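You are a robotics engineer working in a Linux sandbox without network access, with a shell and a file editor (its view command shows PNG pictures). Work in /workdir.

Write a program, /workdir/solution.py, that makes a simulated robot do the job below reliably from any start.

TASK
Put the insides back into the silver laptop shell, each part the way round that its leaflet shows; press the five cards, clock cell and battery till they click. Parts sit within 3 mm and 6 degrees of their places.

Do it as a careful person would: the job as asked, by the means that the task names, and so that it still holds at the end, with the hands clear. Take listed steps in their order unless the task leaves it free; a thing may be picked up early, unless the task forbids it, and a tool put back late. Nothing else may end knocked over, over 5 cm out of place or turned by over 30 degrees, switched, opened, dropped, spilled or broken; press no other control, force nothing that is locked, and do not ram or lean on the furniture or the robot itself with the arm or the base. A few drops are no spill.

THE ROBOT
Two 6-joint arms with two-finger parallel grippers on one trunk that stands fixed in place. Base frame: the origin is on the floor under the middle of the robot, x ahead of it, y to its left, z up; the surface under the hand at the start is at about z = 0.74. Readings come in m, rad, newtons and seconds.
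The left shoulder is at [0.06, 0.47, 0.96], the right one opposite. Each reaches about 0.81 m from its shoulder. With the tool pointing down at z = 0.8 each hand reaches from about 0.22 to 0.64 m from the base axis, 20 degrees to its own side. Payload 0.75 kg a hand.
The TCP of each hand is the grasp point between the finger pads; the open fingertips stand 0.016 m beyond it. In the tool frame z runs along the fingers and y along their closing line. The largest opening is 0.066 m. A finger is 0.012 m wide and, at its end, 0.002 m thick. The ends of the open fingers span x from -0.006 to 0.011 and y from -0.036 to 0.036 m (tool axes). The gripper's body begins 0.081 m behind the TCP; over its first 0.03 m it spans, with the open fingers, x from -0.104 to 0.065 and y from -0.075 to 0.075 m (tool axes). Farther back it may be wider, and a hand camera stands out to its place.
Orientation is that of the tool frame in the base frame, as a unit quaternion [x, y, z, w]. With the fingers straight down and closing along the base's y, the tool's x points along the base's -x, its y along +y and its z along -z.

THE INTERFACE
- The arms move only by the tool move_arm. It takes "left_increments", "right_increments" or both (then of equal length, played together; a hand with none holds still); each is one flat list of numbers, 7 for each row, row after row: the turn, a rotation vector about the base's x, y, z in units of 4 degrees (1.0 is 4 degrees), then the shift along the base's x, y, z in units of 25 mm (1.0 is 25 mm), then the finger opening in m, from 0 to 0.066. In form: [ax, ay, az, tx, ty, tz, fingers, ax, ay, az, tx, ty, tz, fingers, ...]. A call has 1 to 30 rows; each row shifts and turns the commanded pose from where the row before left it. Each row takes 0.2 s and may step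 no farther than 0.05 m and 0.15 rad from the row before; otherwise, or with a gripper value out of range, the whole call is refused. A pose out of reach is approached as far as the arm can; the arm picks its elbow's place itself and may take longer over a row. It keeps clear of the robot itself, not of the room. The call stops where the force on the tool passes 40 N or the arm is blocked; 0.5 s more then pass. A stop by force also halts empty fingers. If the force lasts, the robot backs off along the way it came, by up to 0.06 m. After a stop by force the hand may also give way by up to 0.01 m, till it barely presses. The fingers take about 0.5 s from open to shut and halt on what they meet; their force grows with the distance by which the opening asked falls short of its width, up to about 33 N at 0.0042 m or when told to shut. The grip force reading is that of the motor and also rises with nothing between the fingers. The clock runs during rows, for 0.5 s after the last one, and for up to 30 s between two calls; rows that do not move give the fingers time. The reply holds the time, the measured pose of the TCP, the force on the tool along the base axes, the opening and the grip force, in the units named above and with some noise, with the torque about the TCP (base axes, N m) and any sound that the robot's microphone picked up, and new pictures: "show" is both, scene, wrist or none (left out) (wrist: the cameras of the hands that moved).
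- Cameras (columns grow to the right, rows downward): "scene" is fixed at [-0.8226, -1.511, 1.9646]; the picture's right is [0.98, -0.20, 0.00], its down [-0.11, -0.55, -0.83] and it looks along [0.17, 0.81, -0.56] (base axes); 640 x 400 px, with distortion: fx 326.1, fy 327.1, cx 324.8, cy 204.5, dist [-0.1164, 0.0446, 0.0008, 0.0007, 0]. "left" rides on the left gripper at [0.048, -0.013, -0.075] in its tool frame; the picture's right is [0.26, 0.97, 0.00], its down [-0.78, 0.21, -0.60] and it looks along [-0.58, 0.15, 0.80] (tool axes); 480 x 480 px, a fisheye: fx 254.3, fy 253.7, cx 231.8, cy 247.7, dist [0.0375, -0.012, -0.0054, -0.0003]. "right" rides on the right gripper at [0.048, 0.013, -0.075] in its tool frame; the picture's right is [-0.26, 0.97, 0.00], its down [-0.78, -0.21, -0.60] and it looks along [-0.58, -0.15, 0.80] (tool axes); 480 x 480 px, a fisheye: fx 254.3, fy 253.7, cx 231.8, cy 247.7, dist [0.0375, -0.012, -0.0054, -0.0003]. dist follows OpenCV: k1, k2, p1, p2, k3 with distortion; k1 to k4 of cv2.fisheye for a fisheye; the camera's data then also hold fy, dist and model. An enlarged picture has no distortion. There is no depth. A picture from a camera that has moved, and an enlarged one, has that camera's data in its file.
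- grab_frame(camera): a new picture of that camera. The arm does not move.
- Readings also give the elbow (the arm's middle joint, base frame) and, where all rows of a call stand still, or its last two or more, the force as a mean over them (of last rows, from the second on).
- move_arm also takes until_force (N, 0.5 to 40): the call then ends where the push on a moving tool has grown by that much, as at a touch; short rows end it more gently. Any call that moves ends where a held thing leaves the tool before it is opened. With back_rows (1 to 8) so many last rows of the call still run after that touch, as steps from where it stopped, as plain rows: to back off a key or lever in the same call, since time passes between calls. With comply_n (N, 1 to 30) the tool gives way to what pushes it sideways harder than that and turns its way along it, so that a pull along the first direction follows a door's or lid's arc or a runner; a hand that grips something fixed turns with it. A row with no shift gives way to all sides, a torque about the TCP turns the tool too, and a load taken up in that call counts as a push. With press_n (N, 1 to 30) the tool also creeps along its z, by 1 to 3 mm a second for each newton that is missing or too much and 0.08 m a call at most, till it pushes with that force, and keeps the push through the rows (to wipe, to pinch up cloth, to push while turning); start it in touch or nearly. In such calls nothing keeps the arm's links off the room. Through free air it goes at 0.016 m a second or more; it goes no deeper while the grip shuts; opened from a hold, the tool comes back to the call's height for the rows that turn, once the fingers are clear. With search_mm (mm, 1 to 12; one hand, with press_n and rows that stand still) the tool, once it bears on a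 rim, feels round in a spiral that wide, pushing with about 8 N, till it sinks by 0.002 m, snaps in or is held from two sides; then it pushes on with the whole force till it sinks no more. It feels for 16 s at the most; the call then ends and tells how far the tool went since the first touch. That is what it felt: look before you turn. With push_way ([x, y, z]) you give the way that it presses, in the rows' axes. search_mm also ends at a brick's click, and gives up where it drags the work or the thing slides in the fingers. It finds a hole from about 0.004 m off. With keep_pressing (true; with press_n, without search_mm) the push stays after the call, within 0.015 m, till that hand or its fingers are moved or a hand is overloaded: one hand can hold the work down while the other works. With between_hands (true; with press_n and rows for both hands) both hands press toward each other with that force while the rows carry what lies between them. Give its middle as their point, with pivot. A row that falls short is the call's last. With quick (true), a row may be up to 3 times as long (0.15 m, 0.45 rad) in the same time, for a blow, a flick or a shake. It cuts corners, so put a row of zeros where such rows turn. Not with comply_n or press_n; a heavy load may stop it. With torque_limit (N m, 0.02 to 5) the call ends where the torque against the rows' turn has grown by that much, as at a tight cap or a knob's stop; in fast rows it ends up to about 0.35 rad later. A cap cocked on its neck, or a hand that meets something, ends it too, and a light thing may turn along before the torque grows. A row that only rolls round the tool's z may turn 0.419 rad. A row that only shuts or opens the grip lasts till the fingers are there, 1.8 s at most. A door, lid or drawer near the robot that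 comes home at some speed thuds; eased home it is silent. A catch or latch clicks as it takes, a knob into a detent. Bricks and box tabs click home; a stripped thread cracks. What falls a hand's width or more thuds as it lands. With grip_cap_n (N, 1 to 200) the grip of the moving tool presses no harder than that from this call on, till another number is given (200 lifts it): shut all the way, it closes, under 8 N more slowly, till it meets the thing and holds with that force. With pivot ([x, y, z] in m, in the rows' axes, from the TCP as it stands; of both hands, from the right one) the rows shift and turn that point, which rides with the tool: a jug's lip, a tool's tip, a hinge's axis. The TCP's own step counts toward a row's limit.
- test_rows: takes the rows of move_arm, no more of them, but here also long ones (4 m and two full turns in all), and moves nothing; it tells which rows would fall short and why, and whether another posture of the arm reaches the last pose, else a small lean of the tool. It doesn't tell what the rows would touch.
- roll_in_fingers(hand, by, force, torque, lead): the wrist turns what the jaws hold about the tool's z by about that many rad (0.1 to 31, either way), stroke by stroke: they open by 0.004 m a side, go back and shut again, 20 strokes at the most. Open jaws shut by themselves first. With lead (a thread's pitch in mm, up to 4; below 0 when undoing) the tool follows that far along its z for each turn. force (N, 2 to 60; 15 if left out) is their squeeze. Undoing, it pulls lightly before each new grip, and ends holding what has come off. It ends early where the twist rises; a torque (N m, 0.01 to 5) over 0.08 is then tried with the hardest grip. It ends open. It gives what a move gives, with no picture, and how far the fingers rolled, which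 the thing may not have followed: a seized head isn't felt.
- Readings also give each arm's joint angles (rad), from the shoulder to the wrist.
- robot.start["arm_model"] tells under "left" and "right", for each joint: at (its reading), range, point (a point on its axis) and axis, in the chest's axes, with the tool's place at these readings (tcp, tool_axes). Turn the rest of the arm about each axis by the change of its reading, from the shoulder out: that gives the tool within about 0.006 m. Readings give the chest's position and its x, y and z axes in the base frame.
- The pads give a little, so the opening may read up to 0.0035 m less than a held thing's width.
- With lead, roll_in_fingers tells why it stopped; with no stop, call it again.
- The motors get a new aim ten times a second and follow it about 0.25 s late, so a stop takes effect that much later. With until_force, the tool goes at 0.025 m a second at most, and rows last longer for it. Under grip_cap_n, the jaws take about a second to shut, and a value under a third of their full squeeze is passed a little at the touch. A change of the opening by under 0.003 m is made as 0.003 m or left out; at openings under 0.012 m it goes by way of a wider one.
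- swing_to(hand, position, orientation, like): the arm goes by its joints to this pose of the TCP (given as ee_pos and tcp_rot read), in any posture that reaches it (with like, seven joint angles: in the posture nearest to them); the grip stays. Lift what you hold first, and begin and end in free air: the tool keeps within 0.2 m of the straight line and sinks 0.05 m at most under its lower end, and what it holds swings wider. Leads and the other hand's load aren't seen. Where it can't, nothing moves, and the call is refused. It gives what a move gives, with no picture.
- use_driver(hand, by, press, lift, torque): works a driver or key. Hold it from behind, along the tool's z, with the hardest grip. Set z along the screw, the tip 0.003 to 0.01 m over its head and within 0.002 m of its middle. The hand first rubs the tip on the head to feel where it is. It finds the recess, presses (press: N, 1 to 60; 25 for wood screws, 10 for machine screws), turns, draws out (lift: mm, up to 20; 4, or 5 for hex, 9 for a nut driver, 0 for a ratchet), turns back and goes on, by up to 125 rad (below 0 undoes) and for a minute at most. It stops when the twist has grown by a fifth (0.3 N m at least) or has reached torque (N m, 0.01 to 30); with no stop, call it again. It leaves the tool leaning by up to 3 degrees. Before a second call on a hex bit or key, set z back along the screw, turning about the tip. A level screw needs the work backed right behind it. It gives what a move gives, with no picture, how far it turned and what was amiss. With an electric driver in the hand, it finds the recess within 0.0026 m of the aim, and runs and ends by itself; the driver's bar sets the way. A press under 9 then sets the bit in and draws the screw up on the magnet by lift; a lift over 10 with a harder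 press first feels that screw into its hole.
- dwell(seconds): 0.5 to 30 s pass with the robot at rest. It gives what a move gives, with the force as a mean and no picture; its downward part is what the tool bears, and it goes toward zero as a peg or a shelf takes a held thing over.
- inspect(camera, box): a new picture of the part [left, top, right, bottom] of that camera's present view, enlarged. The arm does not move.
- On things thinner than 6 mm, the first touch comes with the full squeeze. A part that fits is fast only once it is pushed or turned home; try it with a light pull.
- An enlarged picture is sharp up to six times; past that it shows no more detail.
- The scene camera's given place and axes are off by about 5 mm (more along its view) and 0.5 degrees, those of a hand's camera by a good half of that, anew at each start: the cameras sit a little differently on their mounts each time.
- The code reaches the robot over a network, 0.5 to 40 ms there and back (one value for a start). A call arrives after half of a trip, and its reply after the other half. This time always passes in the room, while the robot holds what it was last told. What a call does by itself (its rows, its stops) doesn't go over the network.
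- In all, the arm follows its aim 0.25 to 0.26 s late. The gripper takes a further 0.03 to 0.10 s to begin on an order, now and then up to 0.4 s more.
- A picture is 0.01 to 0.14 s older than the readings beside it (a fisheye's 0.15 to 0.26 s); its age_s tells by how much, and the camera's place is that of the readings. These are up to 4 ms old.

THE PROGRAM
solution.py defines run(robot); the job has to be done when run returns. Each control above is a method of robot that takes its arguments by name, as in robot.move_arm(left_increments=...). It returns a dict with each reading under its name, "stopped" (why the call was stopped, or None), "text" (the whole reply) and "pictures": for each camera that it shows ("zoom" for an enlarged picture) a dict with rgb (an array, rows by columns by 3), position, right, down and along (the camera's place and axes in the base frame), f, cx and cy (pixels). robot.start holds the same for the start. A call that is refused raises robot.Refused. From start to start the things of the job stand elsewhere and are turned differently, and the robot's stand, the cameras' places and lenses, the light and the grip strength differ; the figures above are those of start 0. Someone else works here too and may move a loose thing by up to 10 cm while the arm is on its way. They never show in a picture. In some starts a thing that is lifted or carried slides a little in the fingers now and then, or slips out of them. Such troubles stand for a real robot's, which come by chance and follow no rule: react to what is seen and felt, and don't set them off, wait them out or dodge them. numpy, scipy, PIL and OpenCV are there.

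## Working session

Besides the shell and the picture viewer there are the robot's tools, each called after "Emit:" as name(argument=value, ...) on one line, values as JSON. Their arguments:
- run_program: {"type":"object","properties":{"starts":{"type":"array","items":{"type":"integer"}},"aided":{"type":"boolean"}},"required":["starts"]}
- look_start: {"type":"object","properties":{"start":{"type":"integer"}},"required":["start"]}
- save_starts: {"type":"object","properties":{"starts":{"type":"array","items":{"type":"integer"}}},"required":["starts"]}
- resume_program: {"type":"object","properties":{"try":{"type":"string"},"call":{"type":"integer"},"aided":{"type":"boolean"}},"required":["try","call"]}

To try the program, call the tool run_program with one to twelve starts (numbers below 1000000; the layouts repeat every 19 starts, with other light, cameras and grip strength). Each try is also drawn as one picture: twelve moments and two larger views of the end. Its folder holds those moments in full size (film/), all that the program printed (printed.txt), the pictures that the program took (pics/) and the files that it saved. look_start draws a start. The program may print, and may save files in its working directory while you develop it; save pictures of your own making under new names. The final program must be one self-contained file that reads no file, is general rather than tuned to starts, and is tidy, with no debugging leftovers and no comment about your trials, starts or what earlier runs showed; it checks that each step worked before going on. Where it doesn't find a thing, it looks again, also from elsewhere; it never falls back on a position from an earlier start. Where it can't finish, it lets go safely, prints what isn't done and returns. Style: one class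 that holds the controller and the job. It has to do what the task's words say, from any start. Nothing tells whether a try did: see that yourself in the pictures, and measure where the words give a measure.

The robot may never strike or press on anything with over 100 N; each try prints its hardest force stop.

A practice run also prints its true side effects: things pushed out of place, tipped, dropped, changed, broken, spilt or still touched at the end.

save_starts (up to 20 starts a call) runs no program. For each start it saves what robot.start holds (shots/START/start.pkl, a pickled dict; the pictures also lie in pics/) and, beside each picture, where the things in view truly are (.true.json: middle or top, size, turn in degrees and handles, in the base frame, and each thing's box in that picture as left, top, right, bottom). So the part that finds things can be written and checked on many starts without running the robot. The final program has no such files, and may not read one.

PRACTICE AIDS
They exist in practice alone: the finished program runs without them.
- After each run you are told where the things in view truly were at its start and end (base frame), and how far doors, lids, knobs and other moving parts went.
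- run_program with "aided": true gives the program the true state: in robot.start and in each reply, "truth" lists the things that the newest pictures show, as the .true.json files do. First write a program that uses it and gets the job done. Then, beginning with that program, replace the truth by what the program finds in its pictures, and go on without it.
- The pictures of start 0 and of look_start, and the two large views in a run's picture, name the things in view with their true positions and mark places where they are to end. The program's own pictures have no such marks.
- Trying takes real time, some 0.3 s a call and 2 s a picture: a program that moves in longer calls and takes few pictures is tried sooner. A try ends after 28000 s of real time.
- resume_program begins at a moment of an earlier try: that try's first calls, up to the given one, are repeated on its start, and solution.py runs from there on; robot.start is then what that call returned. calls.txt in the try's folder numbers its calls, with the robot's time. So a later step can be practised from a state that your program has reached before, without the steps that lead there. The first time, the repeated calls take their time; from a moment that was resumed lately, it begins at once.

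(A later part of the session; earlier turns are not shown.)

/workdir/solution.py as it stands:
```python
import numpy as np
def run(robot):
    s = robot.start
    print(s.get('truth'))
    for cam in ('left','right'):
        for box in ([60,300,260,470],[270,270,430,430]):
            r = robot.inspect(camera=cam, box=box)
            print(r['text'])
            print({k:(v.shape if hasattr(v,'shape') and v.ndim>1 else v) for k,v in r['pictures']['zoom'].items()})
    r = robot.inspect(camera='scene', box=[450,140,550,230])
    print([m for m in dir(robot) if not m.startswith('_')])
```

View /tmp/a.png

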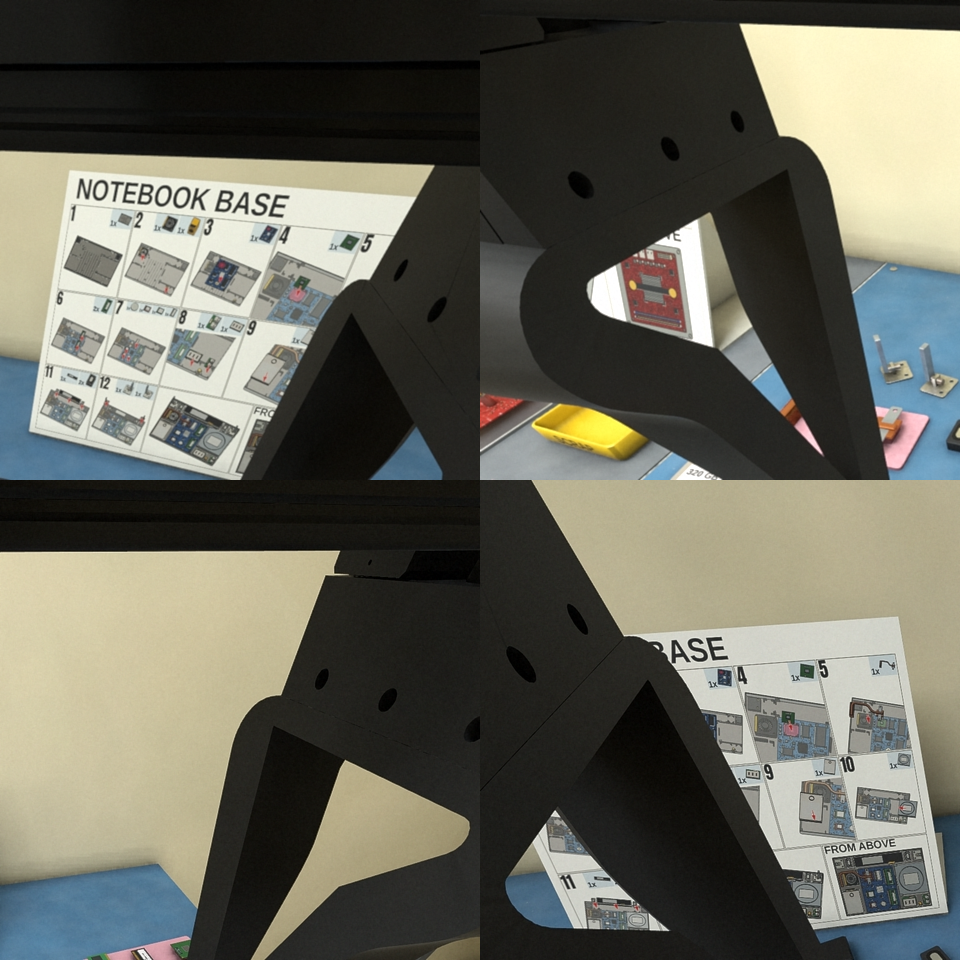

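```bash
mkdir -p /workdir/dev; cd /workdir; cat > dev/lib0.py <<'EOF'
import numpy as np, cv2, time, pickle, os
from scipy.spatial.transform import Rotation as Rot
DOWN = np.diag([-1.,1.,-1.])
def Rz(a): return Rot.from_euler('z',a,degrees=True).as_matrix()
def Ry(a): return Rot.from_euler('y',a,degrees=True).as_matrix()
def Rx(a): return Rot.from_euler('x',a,degrees=True).as_matrix()
class X:
    def __init__(s, robot):
        s.r=robot; s.last=robot.start; s.gap={'left':0.066,'right':0.066}; s.n=0
    def pose(s,h): return np.array(s.last[h+'_ee_pos']), Rot.from_quat(s.last[h+'_tcp_rot']).as_matrix()
    def rel(s,h,dp,dr=np.zeros(3),gap=None,step=0.03,extra=0,**kw):
        if gap is not None: s.gap[h]=gap
        n=max(1,int(np.ceil(max(np.linalg.norm(dp)/step,np.linalg.norm(dr)/0.12))))
        rows=[list(np.degrees(dr)/n/4)+list(np.array(dp)/n/0.025)+[s.gap[h]]]*n+[[0]*6+[s.gap[h]]]*extra
        for i in range(0,len(rows),30):
            s.last=s.r.move_arm(**{h+'_increments':[float(v) for r in rows[i:i+30] for v in r]},**kw)
        return s.last
    def go(s,h,p,R,it=1,**kw):
        for i in range(it):
            p0,R0=s.pose(h)
            s.rel(h,np.array(p)-p0,Rot.from_matrix(R@R0.T).as_rotvec(),**kw)
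            p1,R1=s.pose(h)
            print('go',h,np.round(p,3),'err',np.round((p1-p)*1e3,1),np.round(np.degrees(Rot.from_matrix(R1@R.T).as_rotvec()),2),s.last['stopped'],s.last[h+'_ft_force'])
    def snap(s,h):
        return s.r.grab_frame(camera=h)['pictures'][h]
    def zoom(s,h,cx,cy,w):
        return s.r.inspect(camera=h,box=[int(cx-w/2),int(cy-w/2),int(cx+w/2),int(cy+w/2)])['pictures']['zoom']
EOF
cat > dev/e1.py <<'EOF'
def run(robot):
    x=X(robot)
    print(os.getcwd(), os.listdir('.'), os.path.exists('/workdir/dev'), os.cpu_count())
    x.go('right',[0.30,-0.35,1.03],DOWN,it=2)
    print(x.last['text'])
    t=time.time()
    x.go('left',[0.50,0.05,0.95],Rz(-12)@Ry(-45)@DOWN,it=2)
    print('t',time.time()-t);t=time.time()
    x.snap('left')
    print('t',time.time()-t);t=time.time()
    x.go('left',[0.50,0.03,1.02],Rz(-12)@Ry(-50)@DOWN,it=1)
    x.snap('left')
    t=time.time()
    x.zoom('left',240,160,300)
    print('t',time.time()-t);t=time.time()
EOF
cat dev/lib0.py dev/e1.py > solution.py
```

```text
(no output)
```

Emit:
run_program(starts=[0])

```text
start 0: the program ran to its end; ended at 7 s after 8 calls; force stops 0; side effects: none; picture: runs/004_start0/film.png
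truly, at the start (base frame, m): silver laptop shell middle [0.413, 0.029, 0.749], turned 96.0 degrees; blue main board middle [0.376, 0.353, 0.748], turned -89.0 degrees; black blower middle [0.321, 0.521, 0.745], turned -95.0 degrees; disk caddy middle [0.444, 0.5, 0.745], turned -87.0 degrees; slim disc drive middle [0.39, -0.257, 0.747], turned -90.0 degrees; card reader middle [0.283, -0.407, 0.744], turned 92.0 degrees; small port board middle [0.433, -0.375, 0.744], turned -38.0 degrees; yellow charging jack middle [0.287, -0.315, 0.747], turned -154.0 degrees; small speaker middle [0.588, 0.287, 0.746], turned -88.0 degrees; left lid hinge middle [0.673, 0.413, 0.766], turned -49.0 degrees; small speaker middle [0.616, -0.101, 0.746], turned -66.0 degrees; right lid hinge middle [0.666, 0.35, 0.766], turned 83.0 degrees; copper heat pipe middle [0.56, 0.419, 0.753], turned -86.0 degrees; dual core chip middle [0.657, -0.416, 0.755], turned 5.0 degrees; long battery block middle [0.629, 0.092, 0.749], turned -76.0 degrees; memory card middle [0.639, -0.221, 0.754], turned -85.0 degrees
truly, at the end (base frame, m): silver laptop shell middle [0.413, 0.029, 0.749], turned 96.0 degrees; blue main board middle [0.376, 0.353, 0.748], turned -89.0 degrees; black blower middle [0.321, 0.521, 0.745], turned -95.0 degrees; disk caddy middle [0.444, 0.5, 0.745], turned -87.0 degrees; slim disc drive middle [0.39, -0.257, 0.747], turned -90.0 degrees; card reader middle [0.283, -0.407, 0.744], turned 92.0 degrees; small port board middle [0.433, -0.375, 0.744], turned -38.0 degrees; yellow charging jack middle [0.287, -0.315, 0.747], turned -154.0 degrees; small speaker middle [0.588, 0.287, 0.746], turned -88.0 degrees; left lid hinge middle [0.673, 0.413, 0.766],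 turned -49.0 degrees; small speaker middle [0.616, -0.101, 0.746], turned -66.0 degrees; right lid hinge middle [0.666, 0.35, 0.766], turned 83.0 degrees; copper heat pipe middle [0.56, 0.419, 0.753], turned -86.0 degrees; dual core chip middle [0.657, -0.416, 0.755], turned 5.0 degrees; long battery block middle [0.629, 0.092, 0.749], turned -76.0 degrees; memory card middle [0.639, -0.221, 0.754], turned -85.0 degrees
/workdir/runs/004_start0 ['.link', 'solution.py', 'printed.txt', 'pics'] True 2
go right [ 0.3  -0.35  1.03] err [0.9 1.5 2.7] [ 0.34  0.23 -0.46] None [5.3, 3.1, 1.3]
go right [ 0.3  -0.35  1.03] err [-1.7 -0.1  0.5] [0.23 0.23 0.11] None [4.9, 3.8, 1.5]
clock: 2.7
left_ee_pos: [0.3247, 0.1393, 1.0008]
left_tcp_rot: [0.003, 1.0, 0.009, -0.007]
left_ft_force: [1.2, -2.2, 0.6]
left_wrist_torque: [0.11, -0.02, 0.01]
left_finger_gap: 0.066
left_finger_force: 0.1
left_joint angles: [0.895, 0.244, 0.0, 1.447, 0.0, 1.471, 0.89]
left_elbow: [0.141, 0.3679, 1.2371]
right_ee_pos: [0.2983, -0.3501, 1.0305]
right_tcp_rot: [-0.001, 1.0, 0.002, -0.002]
right_ft_force: [4.9, 3.8, 1.5]
right_wrist_torque: [0.0, 0.13, -0.12]
right_finger_gap: 0.066
right_finger_force: 0.1
right_joint angles: [0.461, -0.297, 0.0, 1.981, 0.005, 1.459, 0.459]
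right_elbow: [0.0318, -0.484, 1.2639]
right joints allow a turn about the tool's z of: [2.618, -3.491]
chest position: [-0.0, -0.0, 0.96]
chest axes: [[1.0, 0.0, 0.0], [0.0, 1.0, 0.0], [0.0, 0.0, 1.0]]
go left [0.5  0.05 0.95] err [-6.2  0.1 -3.5] [ 0.3   0.77 -0.83] None [-6.0, 7.0, 0.8]
go left [0.5  0.05 0.95] err [ 1.3 -1.4 -0.5] [ 0.13 -0.2  -0.36] None [-6.8, 8.5, 0.2]
t 0.8704922199249268
t 1.0636487007141113
go left [0.5  0.03 1.02] err [  6.    2.1 -16.7] [0.56 0.88 0.69] None [-0.5, 1.5, -3.4]
t 0.49680113792419434
```

```bash
cd /workdir; ls runs/004_start0/pics; python3 -c "
import cv2,numpy as np,glob
fs=sorted(glob.glob('runs/004_start0/pics/*.png'))[3:]
ims=[cv2.imread(f) for f in fs]
cv2.imwrite('/tmp/a.png',np.hstack([cv2.rotate(i,cv2.ROTATE_180) for i in ims]))
"
```

```text
000_left.json
000_left.png
000_right.json
000_right.png
000_scene.json
000_scene.png
006_left.json
006_left.png
008_left.json
008_left.png
009_zoom.json
009_zoom.png
```

View /tmp/a.png

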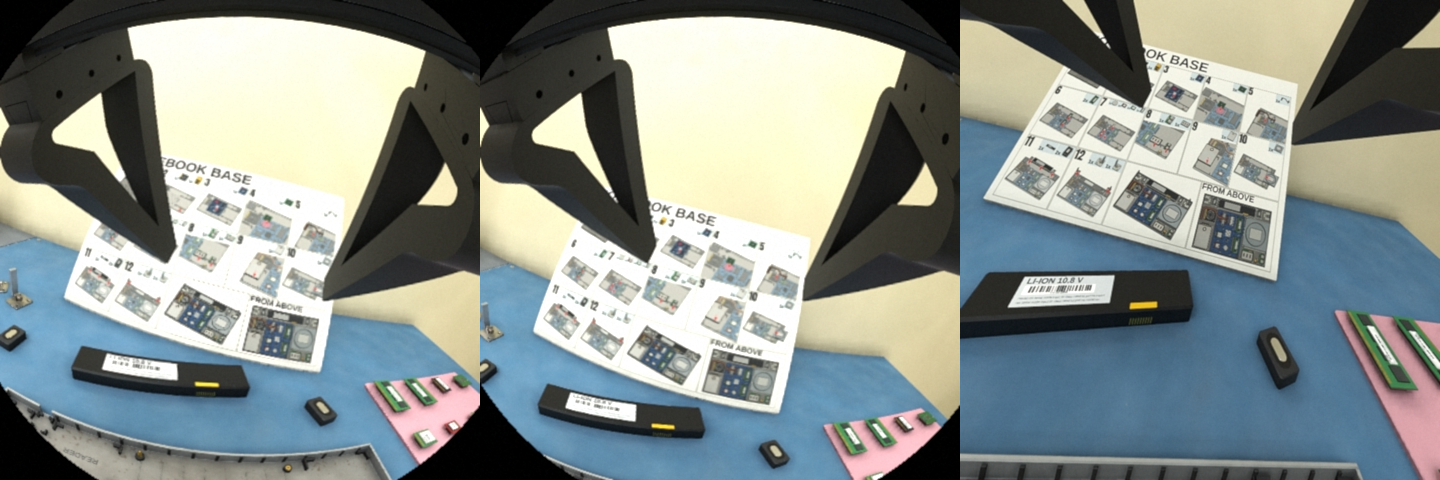

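```bash
cd /workdir; cat > dev/e2.py <<'EOF'
def run(robot):
    x=X(robot)
    x.go('right',[0.30,-0.35,1.03],DOWN,it=1)
    x.go('left',[0.58,0.03,1.0],Rz(-15)@Ry(-68)@DOWN,it=2)
    P=[x.snap('left')]
    for cy in range(60,260,55):
        for cx in range(110,400,55):
            P.append(x.zoom('left',cx,cy,66))
    pickle.dump(P,open('P.pkl','wb'))
EOF
cat dev/lib0.py dev/e2.py > solution.py
```

```text
(no output)
```

Emit:
run_program(starts=[0])

```text
start 0: the program ran to its end; ended at 6 s after 28 calls; force stops 0; side effects: none; picture: runs/005_start0/film.png
truly, at the start (base frame, m): silver laptop shell middle [0.413, 0.029, 0.749], turned 96.0 degrees; blue main board middle [0.376, 0.353, 0.748], turned -89.0 degrees; black blower middle [0.321, 0.521, 0.745], turned -95.0 degrees; disk caddy middle [0.444, 0.5, 0.745], turned -87.0 degrees; slim disc drive middle [0.39, -0.257, 0.747], turned -90.0 degrees; card reader middle [0.283, -0.407, 0.744], turned 92.0 degrees; small port board middle [0.433, -0.375, 0.744], turned -38.0 degrees; yellow charging jack middle [0.287, -0.315, 0.747], turned -154.0 degrees; small speaker middle [0.588, 0.287, 0.746], turned -88.0 degrees; left lid hinge middle [0.673, 0.413, 0.766], turned -49.0 degrees; small speaker middle [0.616, -0.101, 0.746], turned -66.0 degrees; right lid hinge middle [0.666, 0.35, 0.766], turned 83.0 degrees; copper heat pipe middle [0.56, 0.419, 0.753], turned -86.0 degrees; dual core chip middle [0.657, -0.416, 0.755], turned 5.0 degrees; long battery block middle [0.629, 0.092, 0.749], turned -76.0 degrees; memory card middle [0.639, -0.221, 0.754], turned -85.0 degrees
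truly, at the end (base frame, m): silver laptop shell middle [0.413, 0.029, 0.749], turned 96.0 degrees; blue main board middle [0.376, 0.353, 0.748], turned -89.0 degrees; black blower middle [0.321, 0.521, 0.745], turned -95.0 degrees; disk caddy middle [0.444, 0.5, 0.745], turned -87.0 degrees; slim disc drive middle [0.39, -0.257, 0.747], turned -90.0 degrees; card reader middle [0.283, -0.407, 0.744], turned 92.0 degrees; small port board middle [0.433, -0.375, 0.744], turned -38.0 degrees; yellow charging jack middle [0.287, -0.315, 0.747], turned -154.0 degrees; copper heat pipe middle [0.56, 0.419, 0.753], turned -86.0 degrees; dual core chip middle [0.657, -0.416, 0.755], turned 5.0 degrees; long battery block middle [0.629, 0.092, 0.749], turned -76.0 degrees; memory card middle [0.639, -0.221, 0.754], turned -85.0 degrees; memory card middle [0.645, -0.286, 0.754], turned 95.0 degrees; storage card middle [0.655, -0.348, 0.754], turned -85.0 degrees; radio card middle [0.547, -0.23, 0.754], turned -85.0 degrees; modem card middle [0.553, -0.294, 0.754], turned 95.0 degrees
go right [ 0.3  -0.35  1.03] err [1.7 1.2 2.8] [ 0.34  0.23 -0.34] None [5.3, 3.1, 1.1]
go left [0.58 0.03 1.  ] err [-2.5  0.5 -7.8] [ 0.44  1.01 -0.88] None [-8.1, 7.2, 1.8]
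go left [0.58 0.03 1.  ] err [2.2 0.2 0.2] [ 0.25 -0.41 -0.04] None [-7.2, 9.1, 1.0]
```

```bash
cd /workdir; python3 -c "
import cv2,numpy as np,pickle
P=pickle.load(open('runs/005_start0/P.pkl','rb'))
F=1500
W,H=2600,2000
can=np.zeros((H,W,3),np.uint8)
for p in P[1:]:
    s=F/p['f']
    M=np.array([[s,0,1200-p['cx']*s],[0,s,1700-p['cy']*s]])
    im=cv2.warpAffine(p['rgb'],M,(W,H),flags=cv2.INTER_CUBIC)
    m=cv2.warpAffine(np.ones(p['rgb'].shape[:2],np.uint8),M,(W,H),flags=cv2.INTER_NEAREST)
    m=cv2.erode(m,np.ones((5,5)))>0
    can[m]=im[m]
can=cv2.rotate(can,cv2.ROTATE_180)[...,::-1]
cv2.imwrite('/tmp/leaf.png',can)
cv2.imwrite('/tmp/a.png',cv2.resize(can,None,fx=.5,fy=.5,interpolation=cv2.INTER_AREA))
"
```

```text
(no output)
```

View /tmp/a.png

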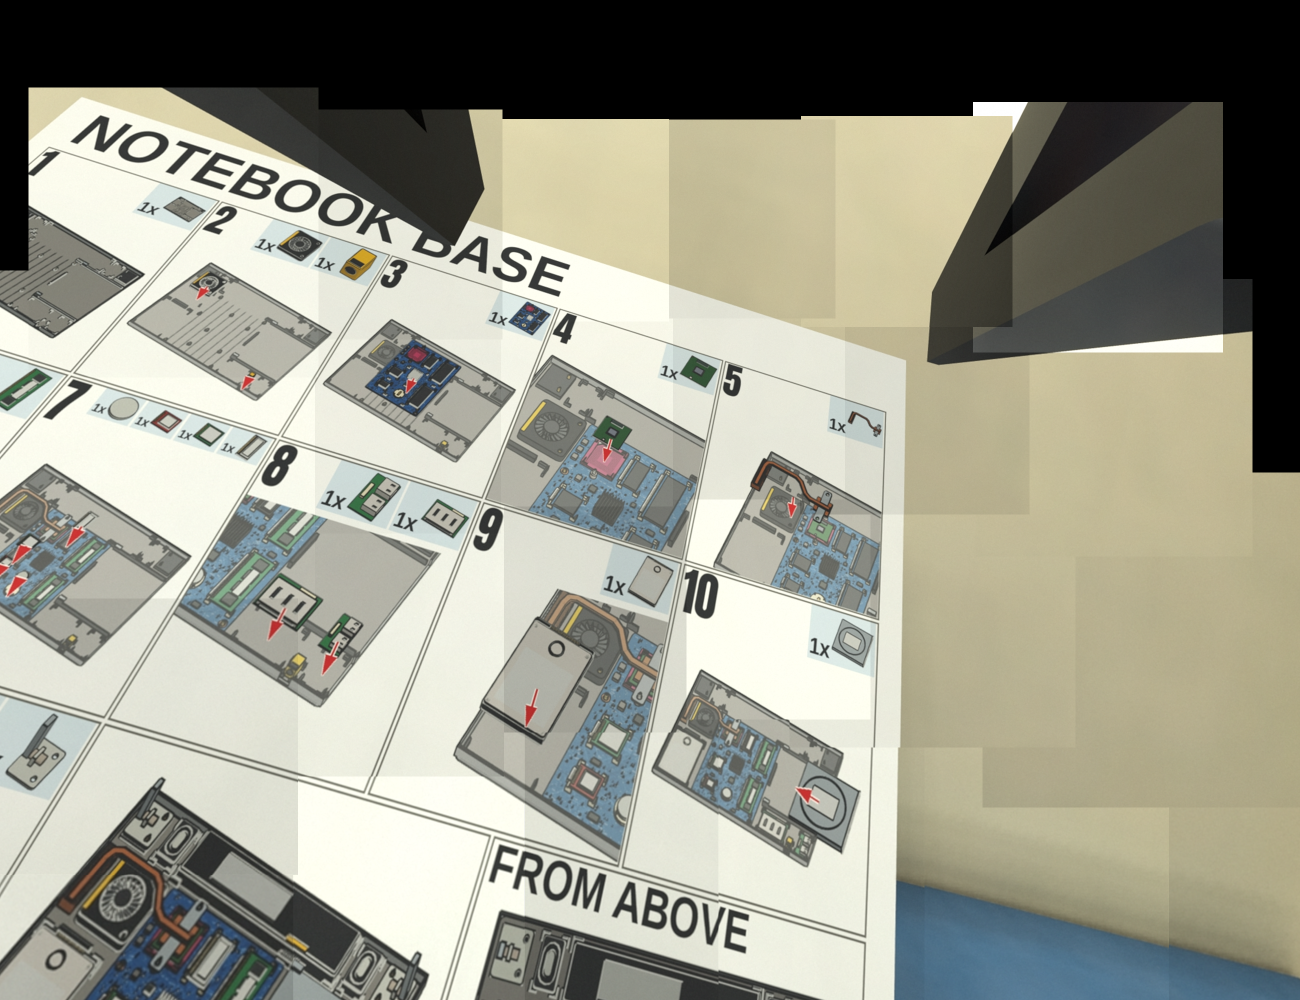

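```bash
cd /workdir; cat > dev/e2.py <<'EOF'
def run(robot):
    x=X(robot)
    x.go('right',[0.30,-0.35,1.03],DOWN,it=1)
    x.go('left',[0.62,0.07,0.97],Rz(-15)@Ry(-58)@DOWN,it=2)
    P=[x.snap('left')]
    for cy in range(40,280,52):
        for cx in range(90,440,52):
            P.append(x.zoom('left',cx,cy,64))
    pickle.dump(P,open('P.pkl','wb'))
EOF
cat dev/lib0.py dev/e2.py > solution.py
```

```text
(no output)
```

Emit:
run_program(starts=[0])

```text
start 0: the program ran to its end; ended at 6 s after 39 calls; force stops 0; side effects: none; picture: runs/006_start0/film.png
truly, at the start (base frame, m): silver laptop shell middle [0.413, 0.029, 0.749], turned 96.0 degrees; blue main board middle [0.376, 0.353, 0.748], turned -89.0 degrees; black blower middle [0.321, 0.521, 0.745], turned -95.0 degrees; disk caddy middle [0.444, 0.5, 0.745], turned -87.0 degrees; slim disc drive middle [0.39, -0.257, 0.747], turned -90.0 degrees; card reader middle [0.283, -0.407, 0.744], turned 92.0 degrees; small port board middle [0.433, -0.375, 0.744], turned -38.0 degrees; yellow charging jack middle [0.287, -0.315, 0.747], turned -154.0 degrees; small speaker middle [0.588, 0.287, 0.746], turned -88.0 degrees; left lid hinge middle [0.673, 0.413, 0.766], turned -49.0 degrees; small speaker middle [0.616, -0.101, 0.746], turned -66.0 degrees; right lid hinge middle [0.666, 0.35, 0.766], turned 83.0 degrees; copper heat pipe middle [0.56, 0.419, 0.753], turned -86.0 degrees; dual core chip middle [0.657, -0.416, 0.755], turned 5.0 degrees; long battery block middle [0.629, 0.092, 0.749], turned -76.0 degrees; memory card middle [0.639, -0.221, 0.754], turned -85.0 degrees
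truly, at the end (base frame, m): silver laptop shell middle [0.413, 0.029, 0.749], turned 96.0 degrees; blue main board middle [0.376, 0.353, 0.748], turned -89.0 degrees; black blower middle [0.321, 0.521, 0.745], turned -95.0 degrees; disk caddy middle [0.444, 0.5, 0.745], turned -87.0 degrees; slim disc drive middle [0.39, -0.257, 0.747], turned -90.0 degrees; card reader middle [0.283, -0.407, 0.744], turned 92.0 degrees; small port board middle [0.433, -0.375, 0.744], turned -38.0 degrees; yellow charging jack middle [0.287, -0.315, 0.747], turned -154.0 degrees; copper heat pipe middle [0.56, 0.419, 0.753], turned -86.0 degrees; dual core chip middle [0.657, -0.416, 0.755], turned 5.0 degrees; long battery block middle [0.629, 0.092, 0.749], turned -76.0 degrees; memory card middle [0.639, -0.221, 0.754], turned -85.0 degrees; memory card middle [0.645, -0.286, 0.754], turned 95.0 degrees; storage card middle [0.655, -0.348, 0.754], turned -85.0 degrees; radio card middle [0.547, -0.23, 0.754], turned -85.0 degrees; modem card middle [0.553, -0.294, 0.754], turned 95.0 degrees
go right [ 0.3  -0.35  1.03] err [1.1 1.5 2.7] [ 0.46  0.11 -0.23] None [5.3, 3.2, 1.6]
go left [0.62 0.07 0.97] err [-3.9 -0.1 -8.2] [ 0.29  1.05 -0.69] None [-9.1, 6.8, 1.4]
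go left [0.62 0.07 0.97] err [ 0.6 -1.8  0.1] [-0.24 -0.22 -0.76] None [-8.9, 8.8, 0.2]
```

```bash
cd /workdir; cat > dev/stitch.py <<'EOF'
import cv2,numpy as np,pickle,sys
P=pickle.load(open(sys.argv[1],'rb'))
F=1500
W,H=3600,2600
can=np.zeros((H,W,3),np.uint8)
for p in P[1:]:
    s=F/p['f']
    M=np.array([[s,0,1600-p['cx']*s],[0,s,2200-p['cy']*s]])
    im=cv2.warpAffine(p['rgb'],M,(W,H),flags=cv2.INTER_CUBIC)
    m=cv2.warpAffine(np.ones(p['rgb'].shape[:2],np.uint8),M,(W,H),flags=cv2.INTER_NEAREST)
    m=cv2.erode(m,np.ones((5,5)))>0
    can[m]=im[m]
can=cv2.rotate(can,cv2.ROTATE_180)[...,::-1]
cv2.imwrite('/tmp/leaf.png',can)
cv2.imwrite('/tmp/a.png',cv2.resize(can,None,fx=1/3,fy=1/3,interpolation=cv2.INTER_AREA))
EOF
python3 dev/stitch.py runs/006_start0/P.pkl
```

```text
(no output)
```

View /tmp/a.png

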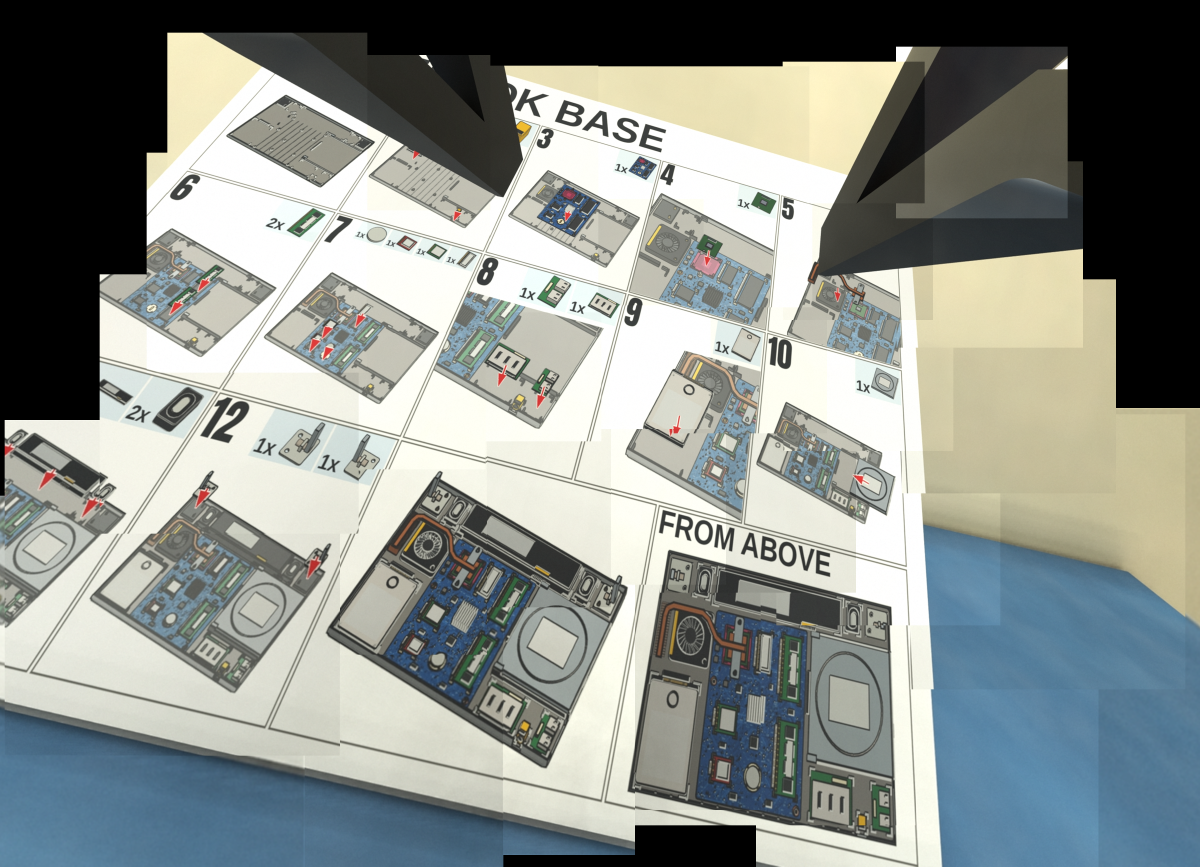

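```bash
cd /workdir; cp /tmp/leaf.png dev/leaf.png; python3 -c "
import cv2,numpy as np
im=cv2.imread('/tmp/leaf.png')
src=np.float32([[668,551],[891,606],[895,843],[629,788]])*3
k=3.6
dst=np.float32([[0,0],[370,0],[370,245],[0,245]])*k+40
Hm=cv2.getPerspectiveTransform(src,dst)
cv2.imwrite('/tmp/a.png',cv2.warpPerspective(im,Hm,(int(370*k+80),int(245*k+80)),flags=cv2.INTER_CUBIC))
S=np.array([[.75,0,1250],[0,.75,60],[0,0,1]])
cv2.imwrite('/tmp/b.png',cv2.warpPerspective(im,S@Hm,(1300,850),flags=cv2.INTER_CUBIC))
"
```

```text
(no output)
```

View /tmp/a.png

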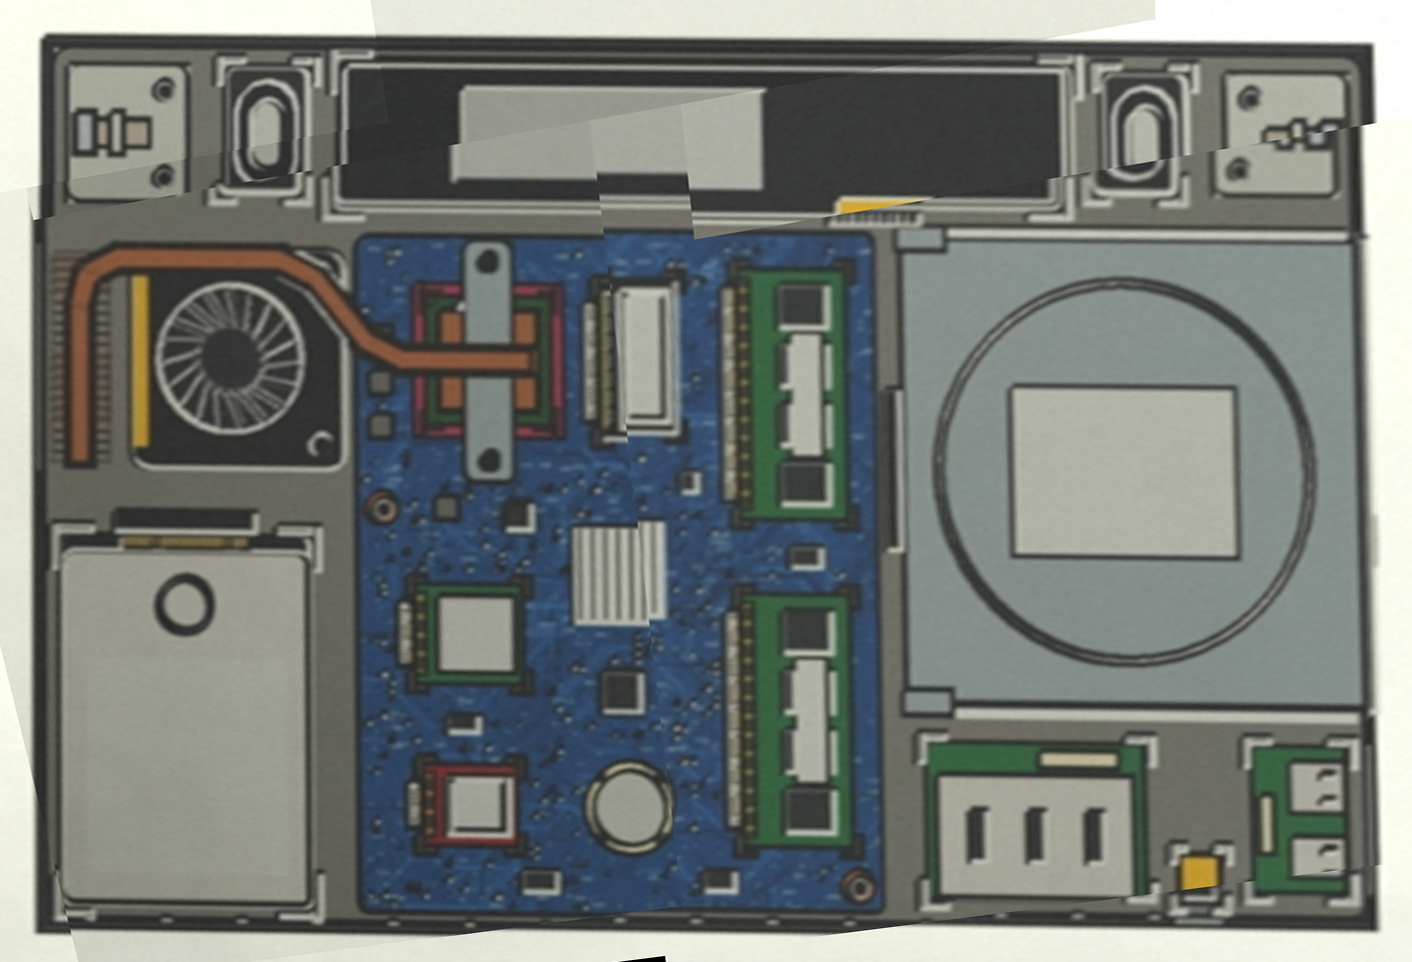

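View /tmp/b.png

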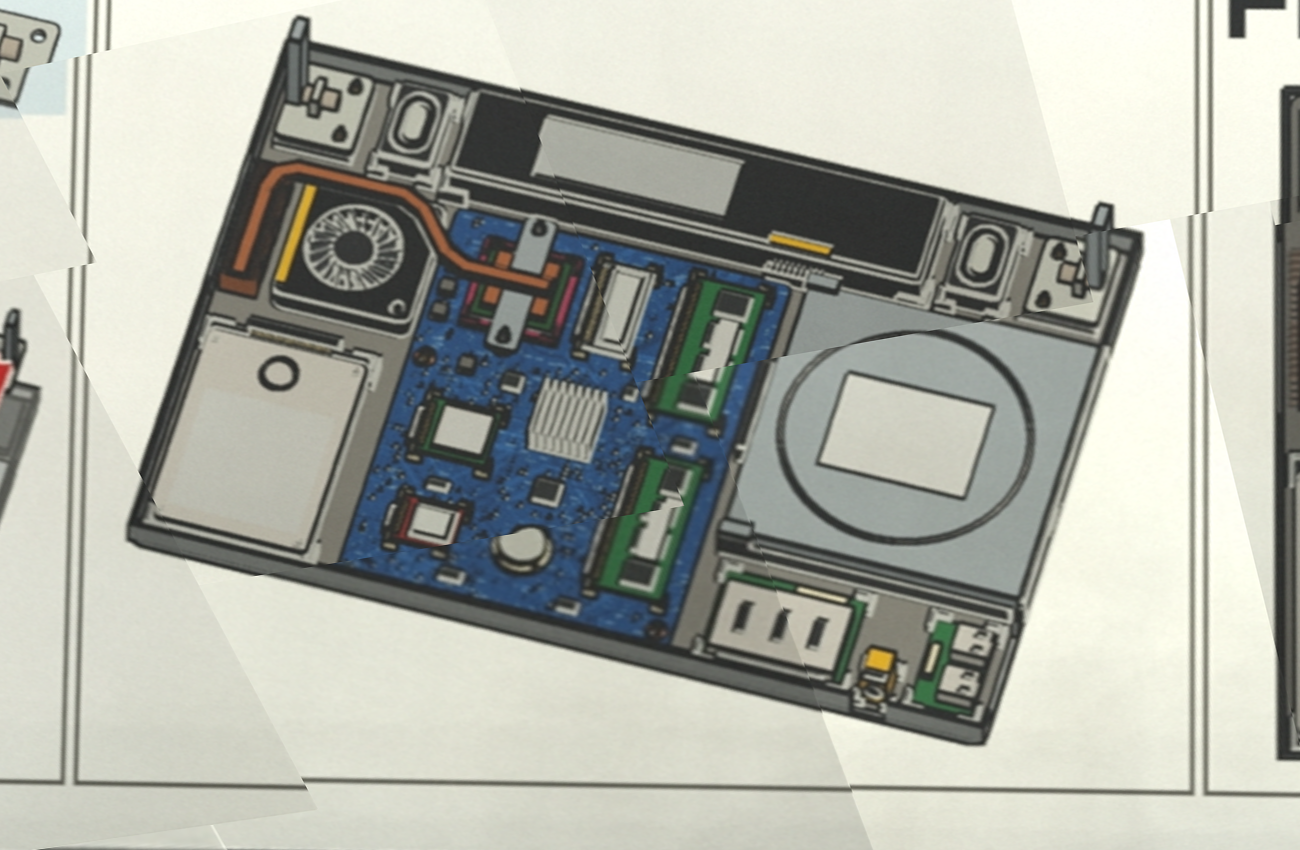

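```bash
cd /workdir; cat >> dev/lib0.py <<'EOF'
def proj(p,X3):
    d=np.atleast_2d(X3)-p['position']
    c=np.stack([d@p['right'],d@p['down'],d@p['along']],-1)
    if p.get('model')=='fisheye':
        r=np.hypot(c[:,0],c[:,1]);th=np.arctan2(r,c[:,2]);k=p['dist']
        td=th*(1+k[0]*th**2+k[1]*th**4+k[2]*th**6+k[3]*th**8)
        return np.stack([p['cx']+p['f']*td*c[:,0]/r,p['cy']+p['fy']*td*c[:,1]/r],-1)
    return np.stack([p['cx']+p['f']*c[:,0]/c[:,2],p['cy']+p['f']*c[:,1]/c[:,2]],-1)
def campose(x,h):
    p,R=x.pose(h); c=dict(x.r.start['pictures'][h])
    s=x.r.start; p0=np.array(s[h+'_ee_pos']);R0=Rot.from_quat(s[h+'_tcp_rot']).as_matrix()
    D=R@R0.T
    c['position']=p+D@(c['position']-p0)
    for k in('right','down','along'): c[k]=D@c[k]
    return c
def zoomat(x,h,P,size):
    c=campose(x,h); uv=proj(c,P)[0]; w=max(40,size/np.linalg.norm(np.array(P)-c['position'])*254)
    uv=np.clip(uv,w/2,480-w/2)
    return x.zoom(h,uv[0],uv[1],w)
EOF
cat > dev/e3.py <<'EOF'
def run(robot):
    x=X(robot)
    L=[('board',.376,.353,.2),('blower',.321,.521,.09),('caddy',.444,.5,.13),('pipe',.56,.419,.16),('hl',.673,.413,.08),('hr',.666,.35,.08),('spk',.588,.287,.07),('bat',.629,.092,.24),('s1',.46,.13,.16),('s2',.35,.12,.16),('s3',.47,0.03,.16),('s4',.35,.02,.16)]
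    Rr=[('s5',.48,-.08,.16),('s6',.36,-.09,.16),('drive',.39,-.257,.18),('reader',.283,-.407,.09),('port',.433,-.375,.07),('jack',.287,-.315,.05),('chip',.657,-.416,.07),('mem1',.639,-.221,.09),('mem2',.645,-.286,.09),('sto',.655,-.348,.07),('radio',.547,-.23,.07),('modem',.553,-.294,.07),('cell',.558,-.358,.07)]
    out={}
    x.go('right',[0.30,-0.4,1.03],DOWN,it=1)
    for h,l in (('left',L),('right',Rr)):
        for n,a,b,w in l:
            z=0.76+max(0.08,w*0.6)
            x.go(h,[a+0.02,b,z],DOWN,it=1,extra=2)
            out[n+'_a']=zoomat(x,h,[a,b,.748],w*1.1)
            if n[0]=='s' and n[1].isdigit(): continue
            x.go(h,[a-0.05-w*.5,b,max(z-0.02,0.85)],Ry(-35)@DOWN,it=1,extra=2)
            out[n+'_b']=zoomat(x,h,[a,b,.748],w*1.1)
        x.go(h,[0.3,0.4 if h=='left' else -.4,1.03],DOWN)
    pickle.dump(out,open('P.pkl','wb'))
EOF
cat dev/lib0.py dev/e3.py > solution.py
```

```text
(no output)
```

Emit:
run_program(starts=[0])

```text
start 0: the program ran to its end; ended at 106 s after 91 calls; force stops 0; side effects: none; picture: runs/007_start0/film.png
truly, at the start (base frame, m): silver laptop shell middle [0.413, 0.029, 0.749], turned 96.0 degrees; blue main board middle [0.376, 0.353, 0.748], turned -89.0 degrees; black blower middle [0.321, 0.521, 0.745], turned -95.0 degrees; disk caddy middle [0.444, 0.5, 0.745], turned -87.0 degrees; slim disc drive middle [0.39, -0.257, 0.747], turned -90.0 degrees; card reader middle [0.283, -0.407, 0.744], turned 92.0 degrees; small port board middle [0.433, -0.375, 0.744], turned -38.0 degrees; yellow charging jack middle [0.287, -0.315, 0.747], turned -154.0 degrees; small speaker middle [0.588, 0.287, 0.746], turned -88.0 degrees; left lid hinge middle [0.673, 0.413, 0.766],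 turned -49.0 degrees; small speaker middle [0.616, -0.101, 0.746], turned -66.0 degrees; right lid hinge middle [0.666, 0.35, 0.766], turned 83.0 degrees; copper heat pipe middle [0.56, 0.419, 0.753], turned -86.0 degrees; dual core chip middle [0.657, -0.416, 0.755], turned 5.0 degrees; long battery block middle [0.629, 0.092, 0.749], turned -76.0 degrees; memory card middle [0.639, -0.221, 0.754], turned -85.0 degrees
truly, at the end (base frame, m): silver laptop shell middle [0.413, 0.029, 0.749], turned 96.0 degrees; blue main board middle [0.376, 0.353, 0.748], turned -89.0 degrees; black blower middle [0.321, 0.521, 0.745], turned -95.0 degrees; disk caddy middle [0.444, 0.5, 0.745], turned -87.0 degrees; slim disc drive middle [0.39, -0.257, 0.747], turned -90.0 degrees; card reader middle [0.283, -0.407, 0.744], turned 92.0 degrees; small port board middle [0.433, -0.375, 0.744], turned -38.0 degrees; yellow charging jack middle [0.287, -0.315, 0.747], turned -154.0 degrees; small speaker middle [0.588, 0.287, 0.746], turned -88.0 degrees; left lid hinge middle [0.673, 0.413, 0.766], turned -49.0 degrees; right lid hinge middle [0.666, 0.35, 0.766], turned 83.0 degrees; copper heat pipe middle [0.56, 0.419, 0.753], turned -86.0 degrees; dual core chip middle [0.657, -0.416, 0.755], turned 5.0 degrees; long battery block middle [0.629, 0.092, 0.749], turned -76.0 degrees; memory card middle [0.639, -0.221, 0.754], turned -85.0 degrees; memory card middle [0.645, -0.286, 0.754], turned 95.0 degrees
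1.7, -2.2, -4.7]
go left [0.3  0.4  1.03] err [ 7.  -8.7 21.6] [-2.52 -1.03  0.57] None [5.5, -2.0, 3.2]
go right [ 0.5   -0.08   0.856] err [ 0.5 -4.1 -8. ] [-0.34  0.    0.34] None [-12.8, -11.9, -0.3]
go right [ 0.38  -0.09   0.856] err [-2.6 -0.4 -6.6] [-0.8   0.23  0.11] None [8.2, 10.2, -2.2]
go right [ 0.41  -0.257  0.868] err [0.5 3.7 7.1] [ 0.57  0.23 -0.46] None [8.3, 5.5, -2.0]
go right [ 0.25  -0.257  0.85 ] err [ 3.7 -4.3  7.8] [ 0.05 -1.11  0.62] None [2.3, 4.8, -2.5]
go right [ 0.303 -0.407  0.84 ] err [-7.3  5.   1.7] [ 0.57  0.46 -0.34] None [-4.6, 0.4, 0.3]
go right [ 0.188 -0.407  0.85 ] err [37.1  0.1 -1.6] [ 0.32  9.82 -0.26] None [5.3, 0.4, -0.3]
go right [ 0.453 -0.375  0.84 ] err [-5.4  1.1 -5.4] [-0.23  0.46  0.34] None [-7.7, -0.8, 1.1]
go right [ 0.348 -0.375  0.85 ] err [ 5.5 -1.4  0.4] [-0.21 -0.02  0.29] None [6.2, 2.6, -1.2]
go right [ 0.307 -0.315  0.84 ] err [-1.5 -3.3  2.6] [-0.11  0.   -0.92] None [-5.1, -3.4, 0.5]
go right [ 0.212 -0.315  0.85 ] err [3.7 4.4 2.7] [ 0.3  -0.53  0.58] None [1.4, -0.3, 3.9]
go right [ 0.677 -0.416  0.84 ] err [-20.4   2.6 -15.3] [-0.34  0.57 -0.11] None [-7.1, 0.1, 2.0]
go right [ 0.572 -0.416  0.85 ] err [-2.9 -3.6 -3.7] [-0.29  0.81  0.15] None [1.2, -1.7, -4.2]
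go right [ 0.659 -0.221  0.84 ] err [-13.1 -37.9   4.8] [-0.69 -7.45  0.11] None [-6.5, -1.1, 0.3]
go right [ 0.544 -0.221  0.85 ] err [-2.3 -1.2 -1. ] [-0.43  0.31  0.59] None [-2.2, -2.6, 0.2]
go right [ 0.665 -0.286  0.84 ] err [-19.3  13.9   0.2] [ 0.11 -5.39 -0.92] None [-0.7, -0.5, -0.1]
go right [ 0.55  -0.286  0.85 ] err [-1.1 -4.8  3.5] [-0.21 -0.06  0.66] None [-2.6, -2.0, -1.4]
go right [ 0.675 -0.348  0.84 ] err [-14.9  11.5  -2.3] [ 0.11 -4.24 -0.57] None [0.8, 0.9, 0.2]
go right [ 0.57  -0.348  0.85 ] err [-2.2 -3.6 -1.2] [-0.14  0.2   0.44] None [1.1, -1.7, -5.3]
go right [ 0.567 -0.23   0.84 ] err [ 2.6  1.8 10.3] [-0.11 -1.49 -0.57] None [-13.5, -6.2, 0.0]
go right [ 0.462 -0.23   0.85 ] err [ 2.7  0.  -4.5] [-0.75  0.45  0.48] None [6.6, 5.2, -3.2]
go right [ 0.573 -0.294  0.84 ] err [-1.8  2.6  5.2] [ 0.46 -0.23 -0.92] None [-13.4, -4.3, 0.4]
go right [ 0.468 -0.294  0.85 ] err [ 2.5 -2.9 -2.9] [-0.75  0.31  0.48] None [7.1, 4.5, -3.0]
go right [ 0.578 -0.358  0.84 ] err [-3.8  2.5  2. ] [ 0.57 -0.34 -0.8 ] None [-11.9, -2.9, 0.4]
go right [ 0.473 -0.358  0.85 ] err [ 2.7 -1.6 -1.1] [-0.5   0.2   0.44] None [6.8, 1.5, -3.6]
go right [ 0.3  -0.4   1.03] err [1.6 3.6 0. ] [ 0.11 -0.23 -0.34] None [0.2, 1.9, -3.4]
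```

```bash
cd /workdir; cat > dev/sheet.py <<'EOF'
import cv2,numpy as np,pickle,sys
def sheet(ims,out='/tmp/a.png',cols=3,size=480,labels=None):
    t=[]
    for i,im in enumerate(ims):
        s=size/max(im.shape[:2]); im=cv2.resize(im,None,fx=s,fy=s,interpolation=cv2.INTER_AREA if s<1 else cv2.INTER_CUBIC)
        if im.ndim==2: im=np.dstack([im]*3)
        c=np.zeros((size,size,3),np.uint8);c[:im.shape[0],:im.shape[1]]=im[:size,:size]
        if labels: cv2.putText(c,str(labels[i]),(3,14),0,.5,(255,0,255),1)
        t.append(c)
    while len(t)%cols: t.append(t[0]*0)
    cv2.imwrite(out,np.vstack([np.hstack(t[i:i+cols]) for i in range(0,len(t),cols)])[...,::-1])
if __name__=='__main__':
    P=pickle.load(open(sys.argv[1],'rb'))
    ks=sys.argv[3:]
    sheet([np.rot90(P[k]['rgb'],2).copy() for k in ks],sys.argv[2],labels=ks)
EOF
python3 dev/sheet.py runs/007_start0/P.pkl /tmp/a.png board_a blower_a caddy_a board_b blower_b caddy_b
python3 dev/sheet.py runs/007_start0/P.pkl /tmp/b.png pipe_a hl_a bat_a pipe_b hl_b bat_b
python3 dev/sheet.py runs/007_start0/P.pkl /tmp/c.png s1_a s3_a s5_a s2_a s4_a s6_a
```

```text
(no output)
```

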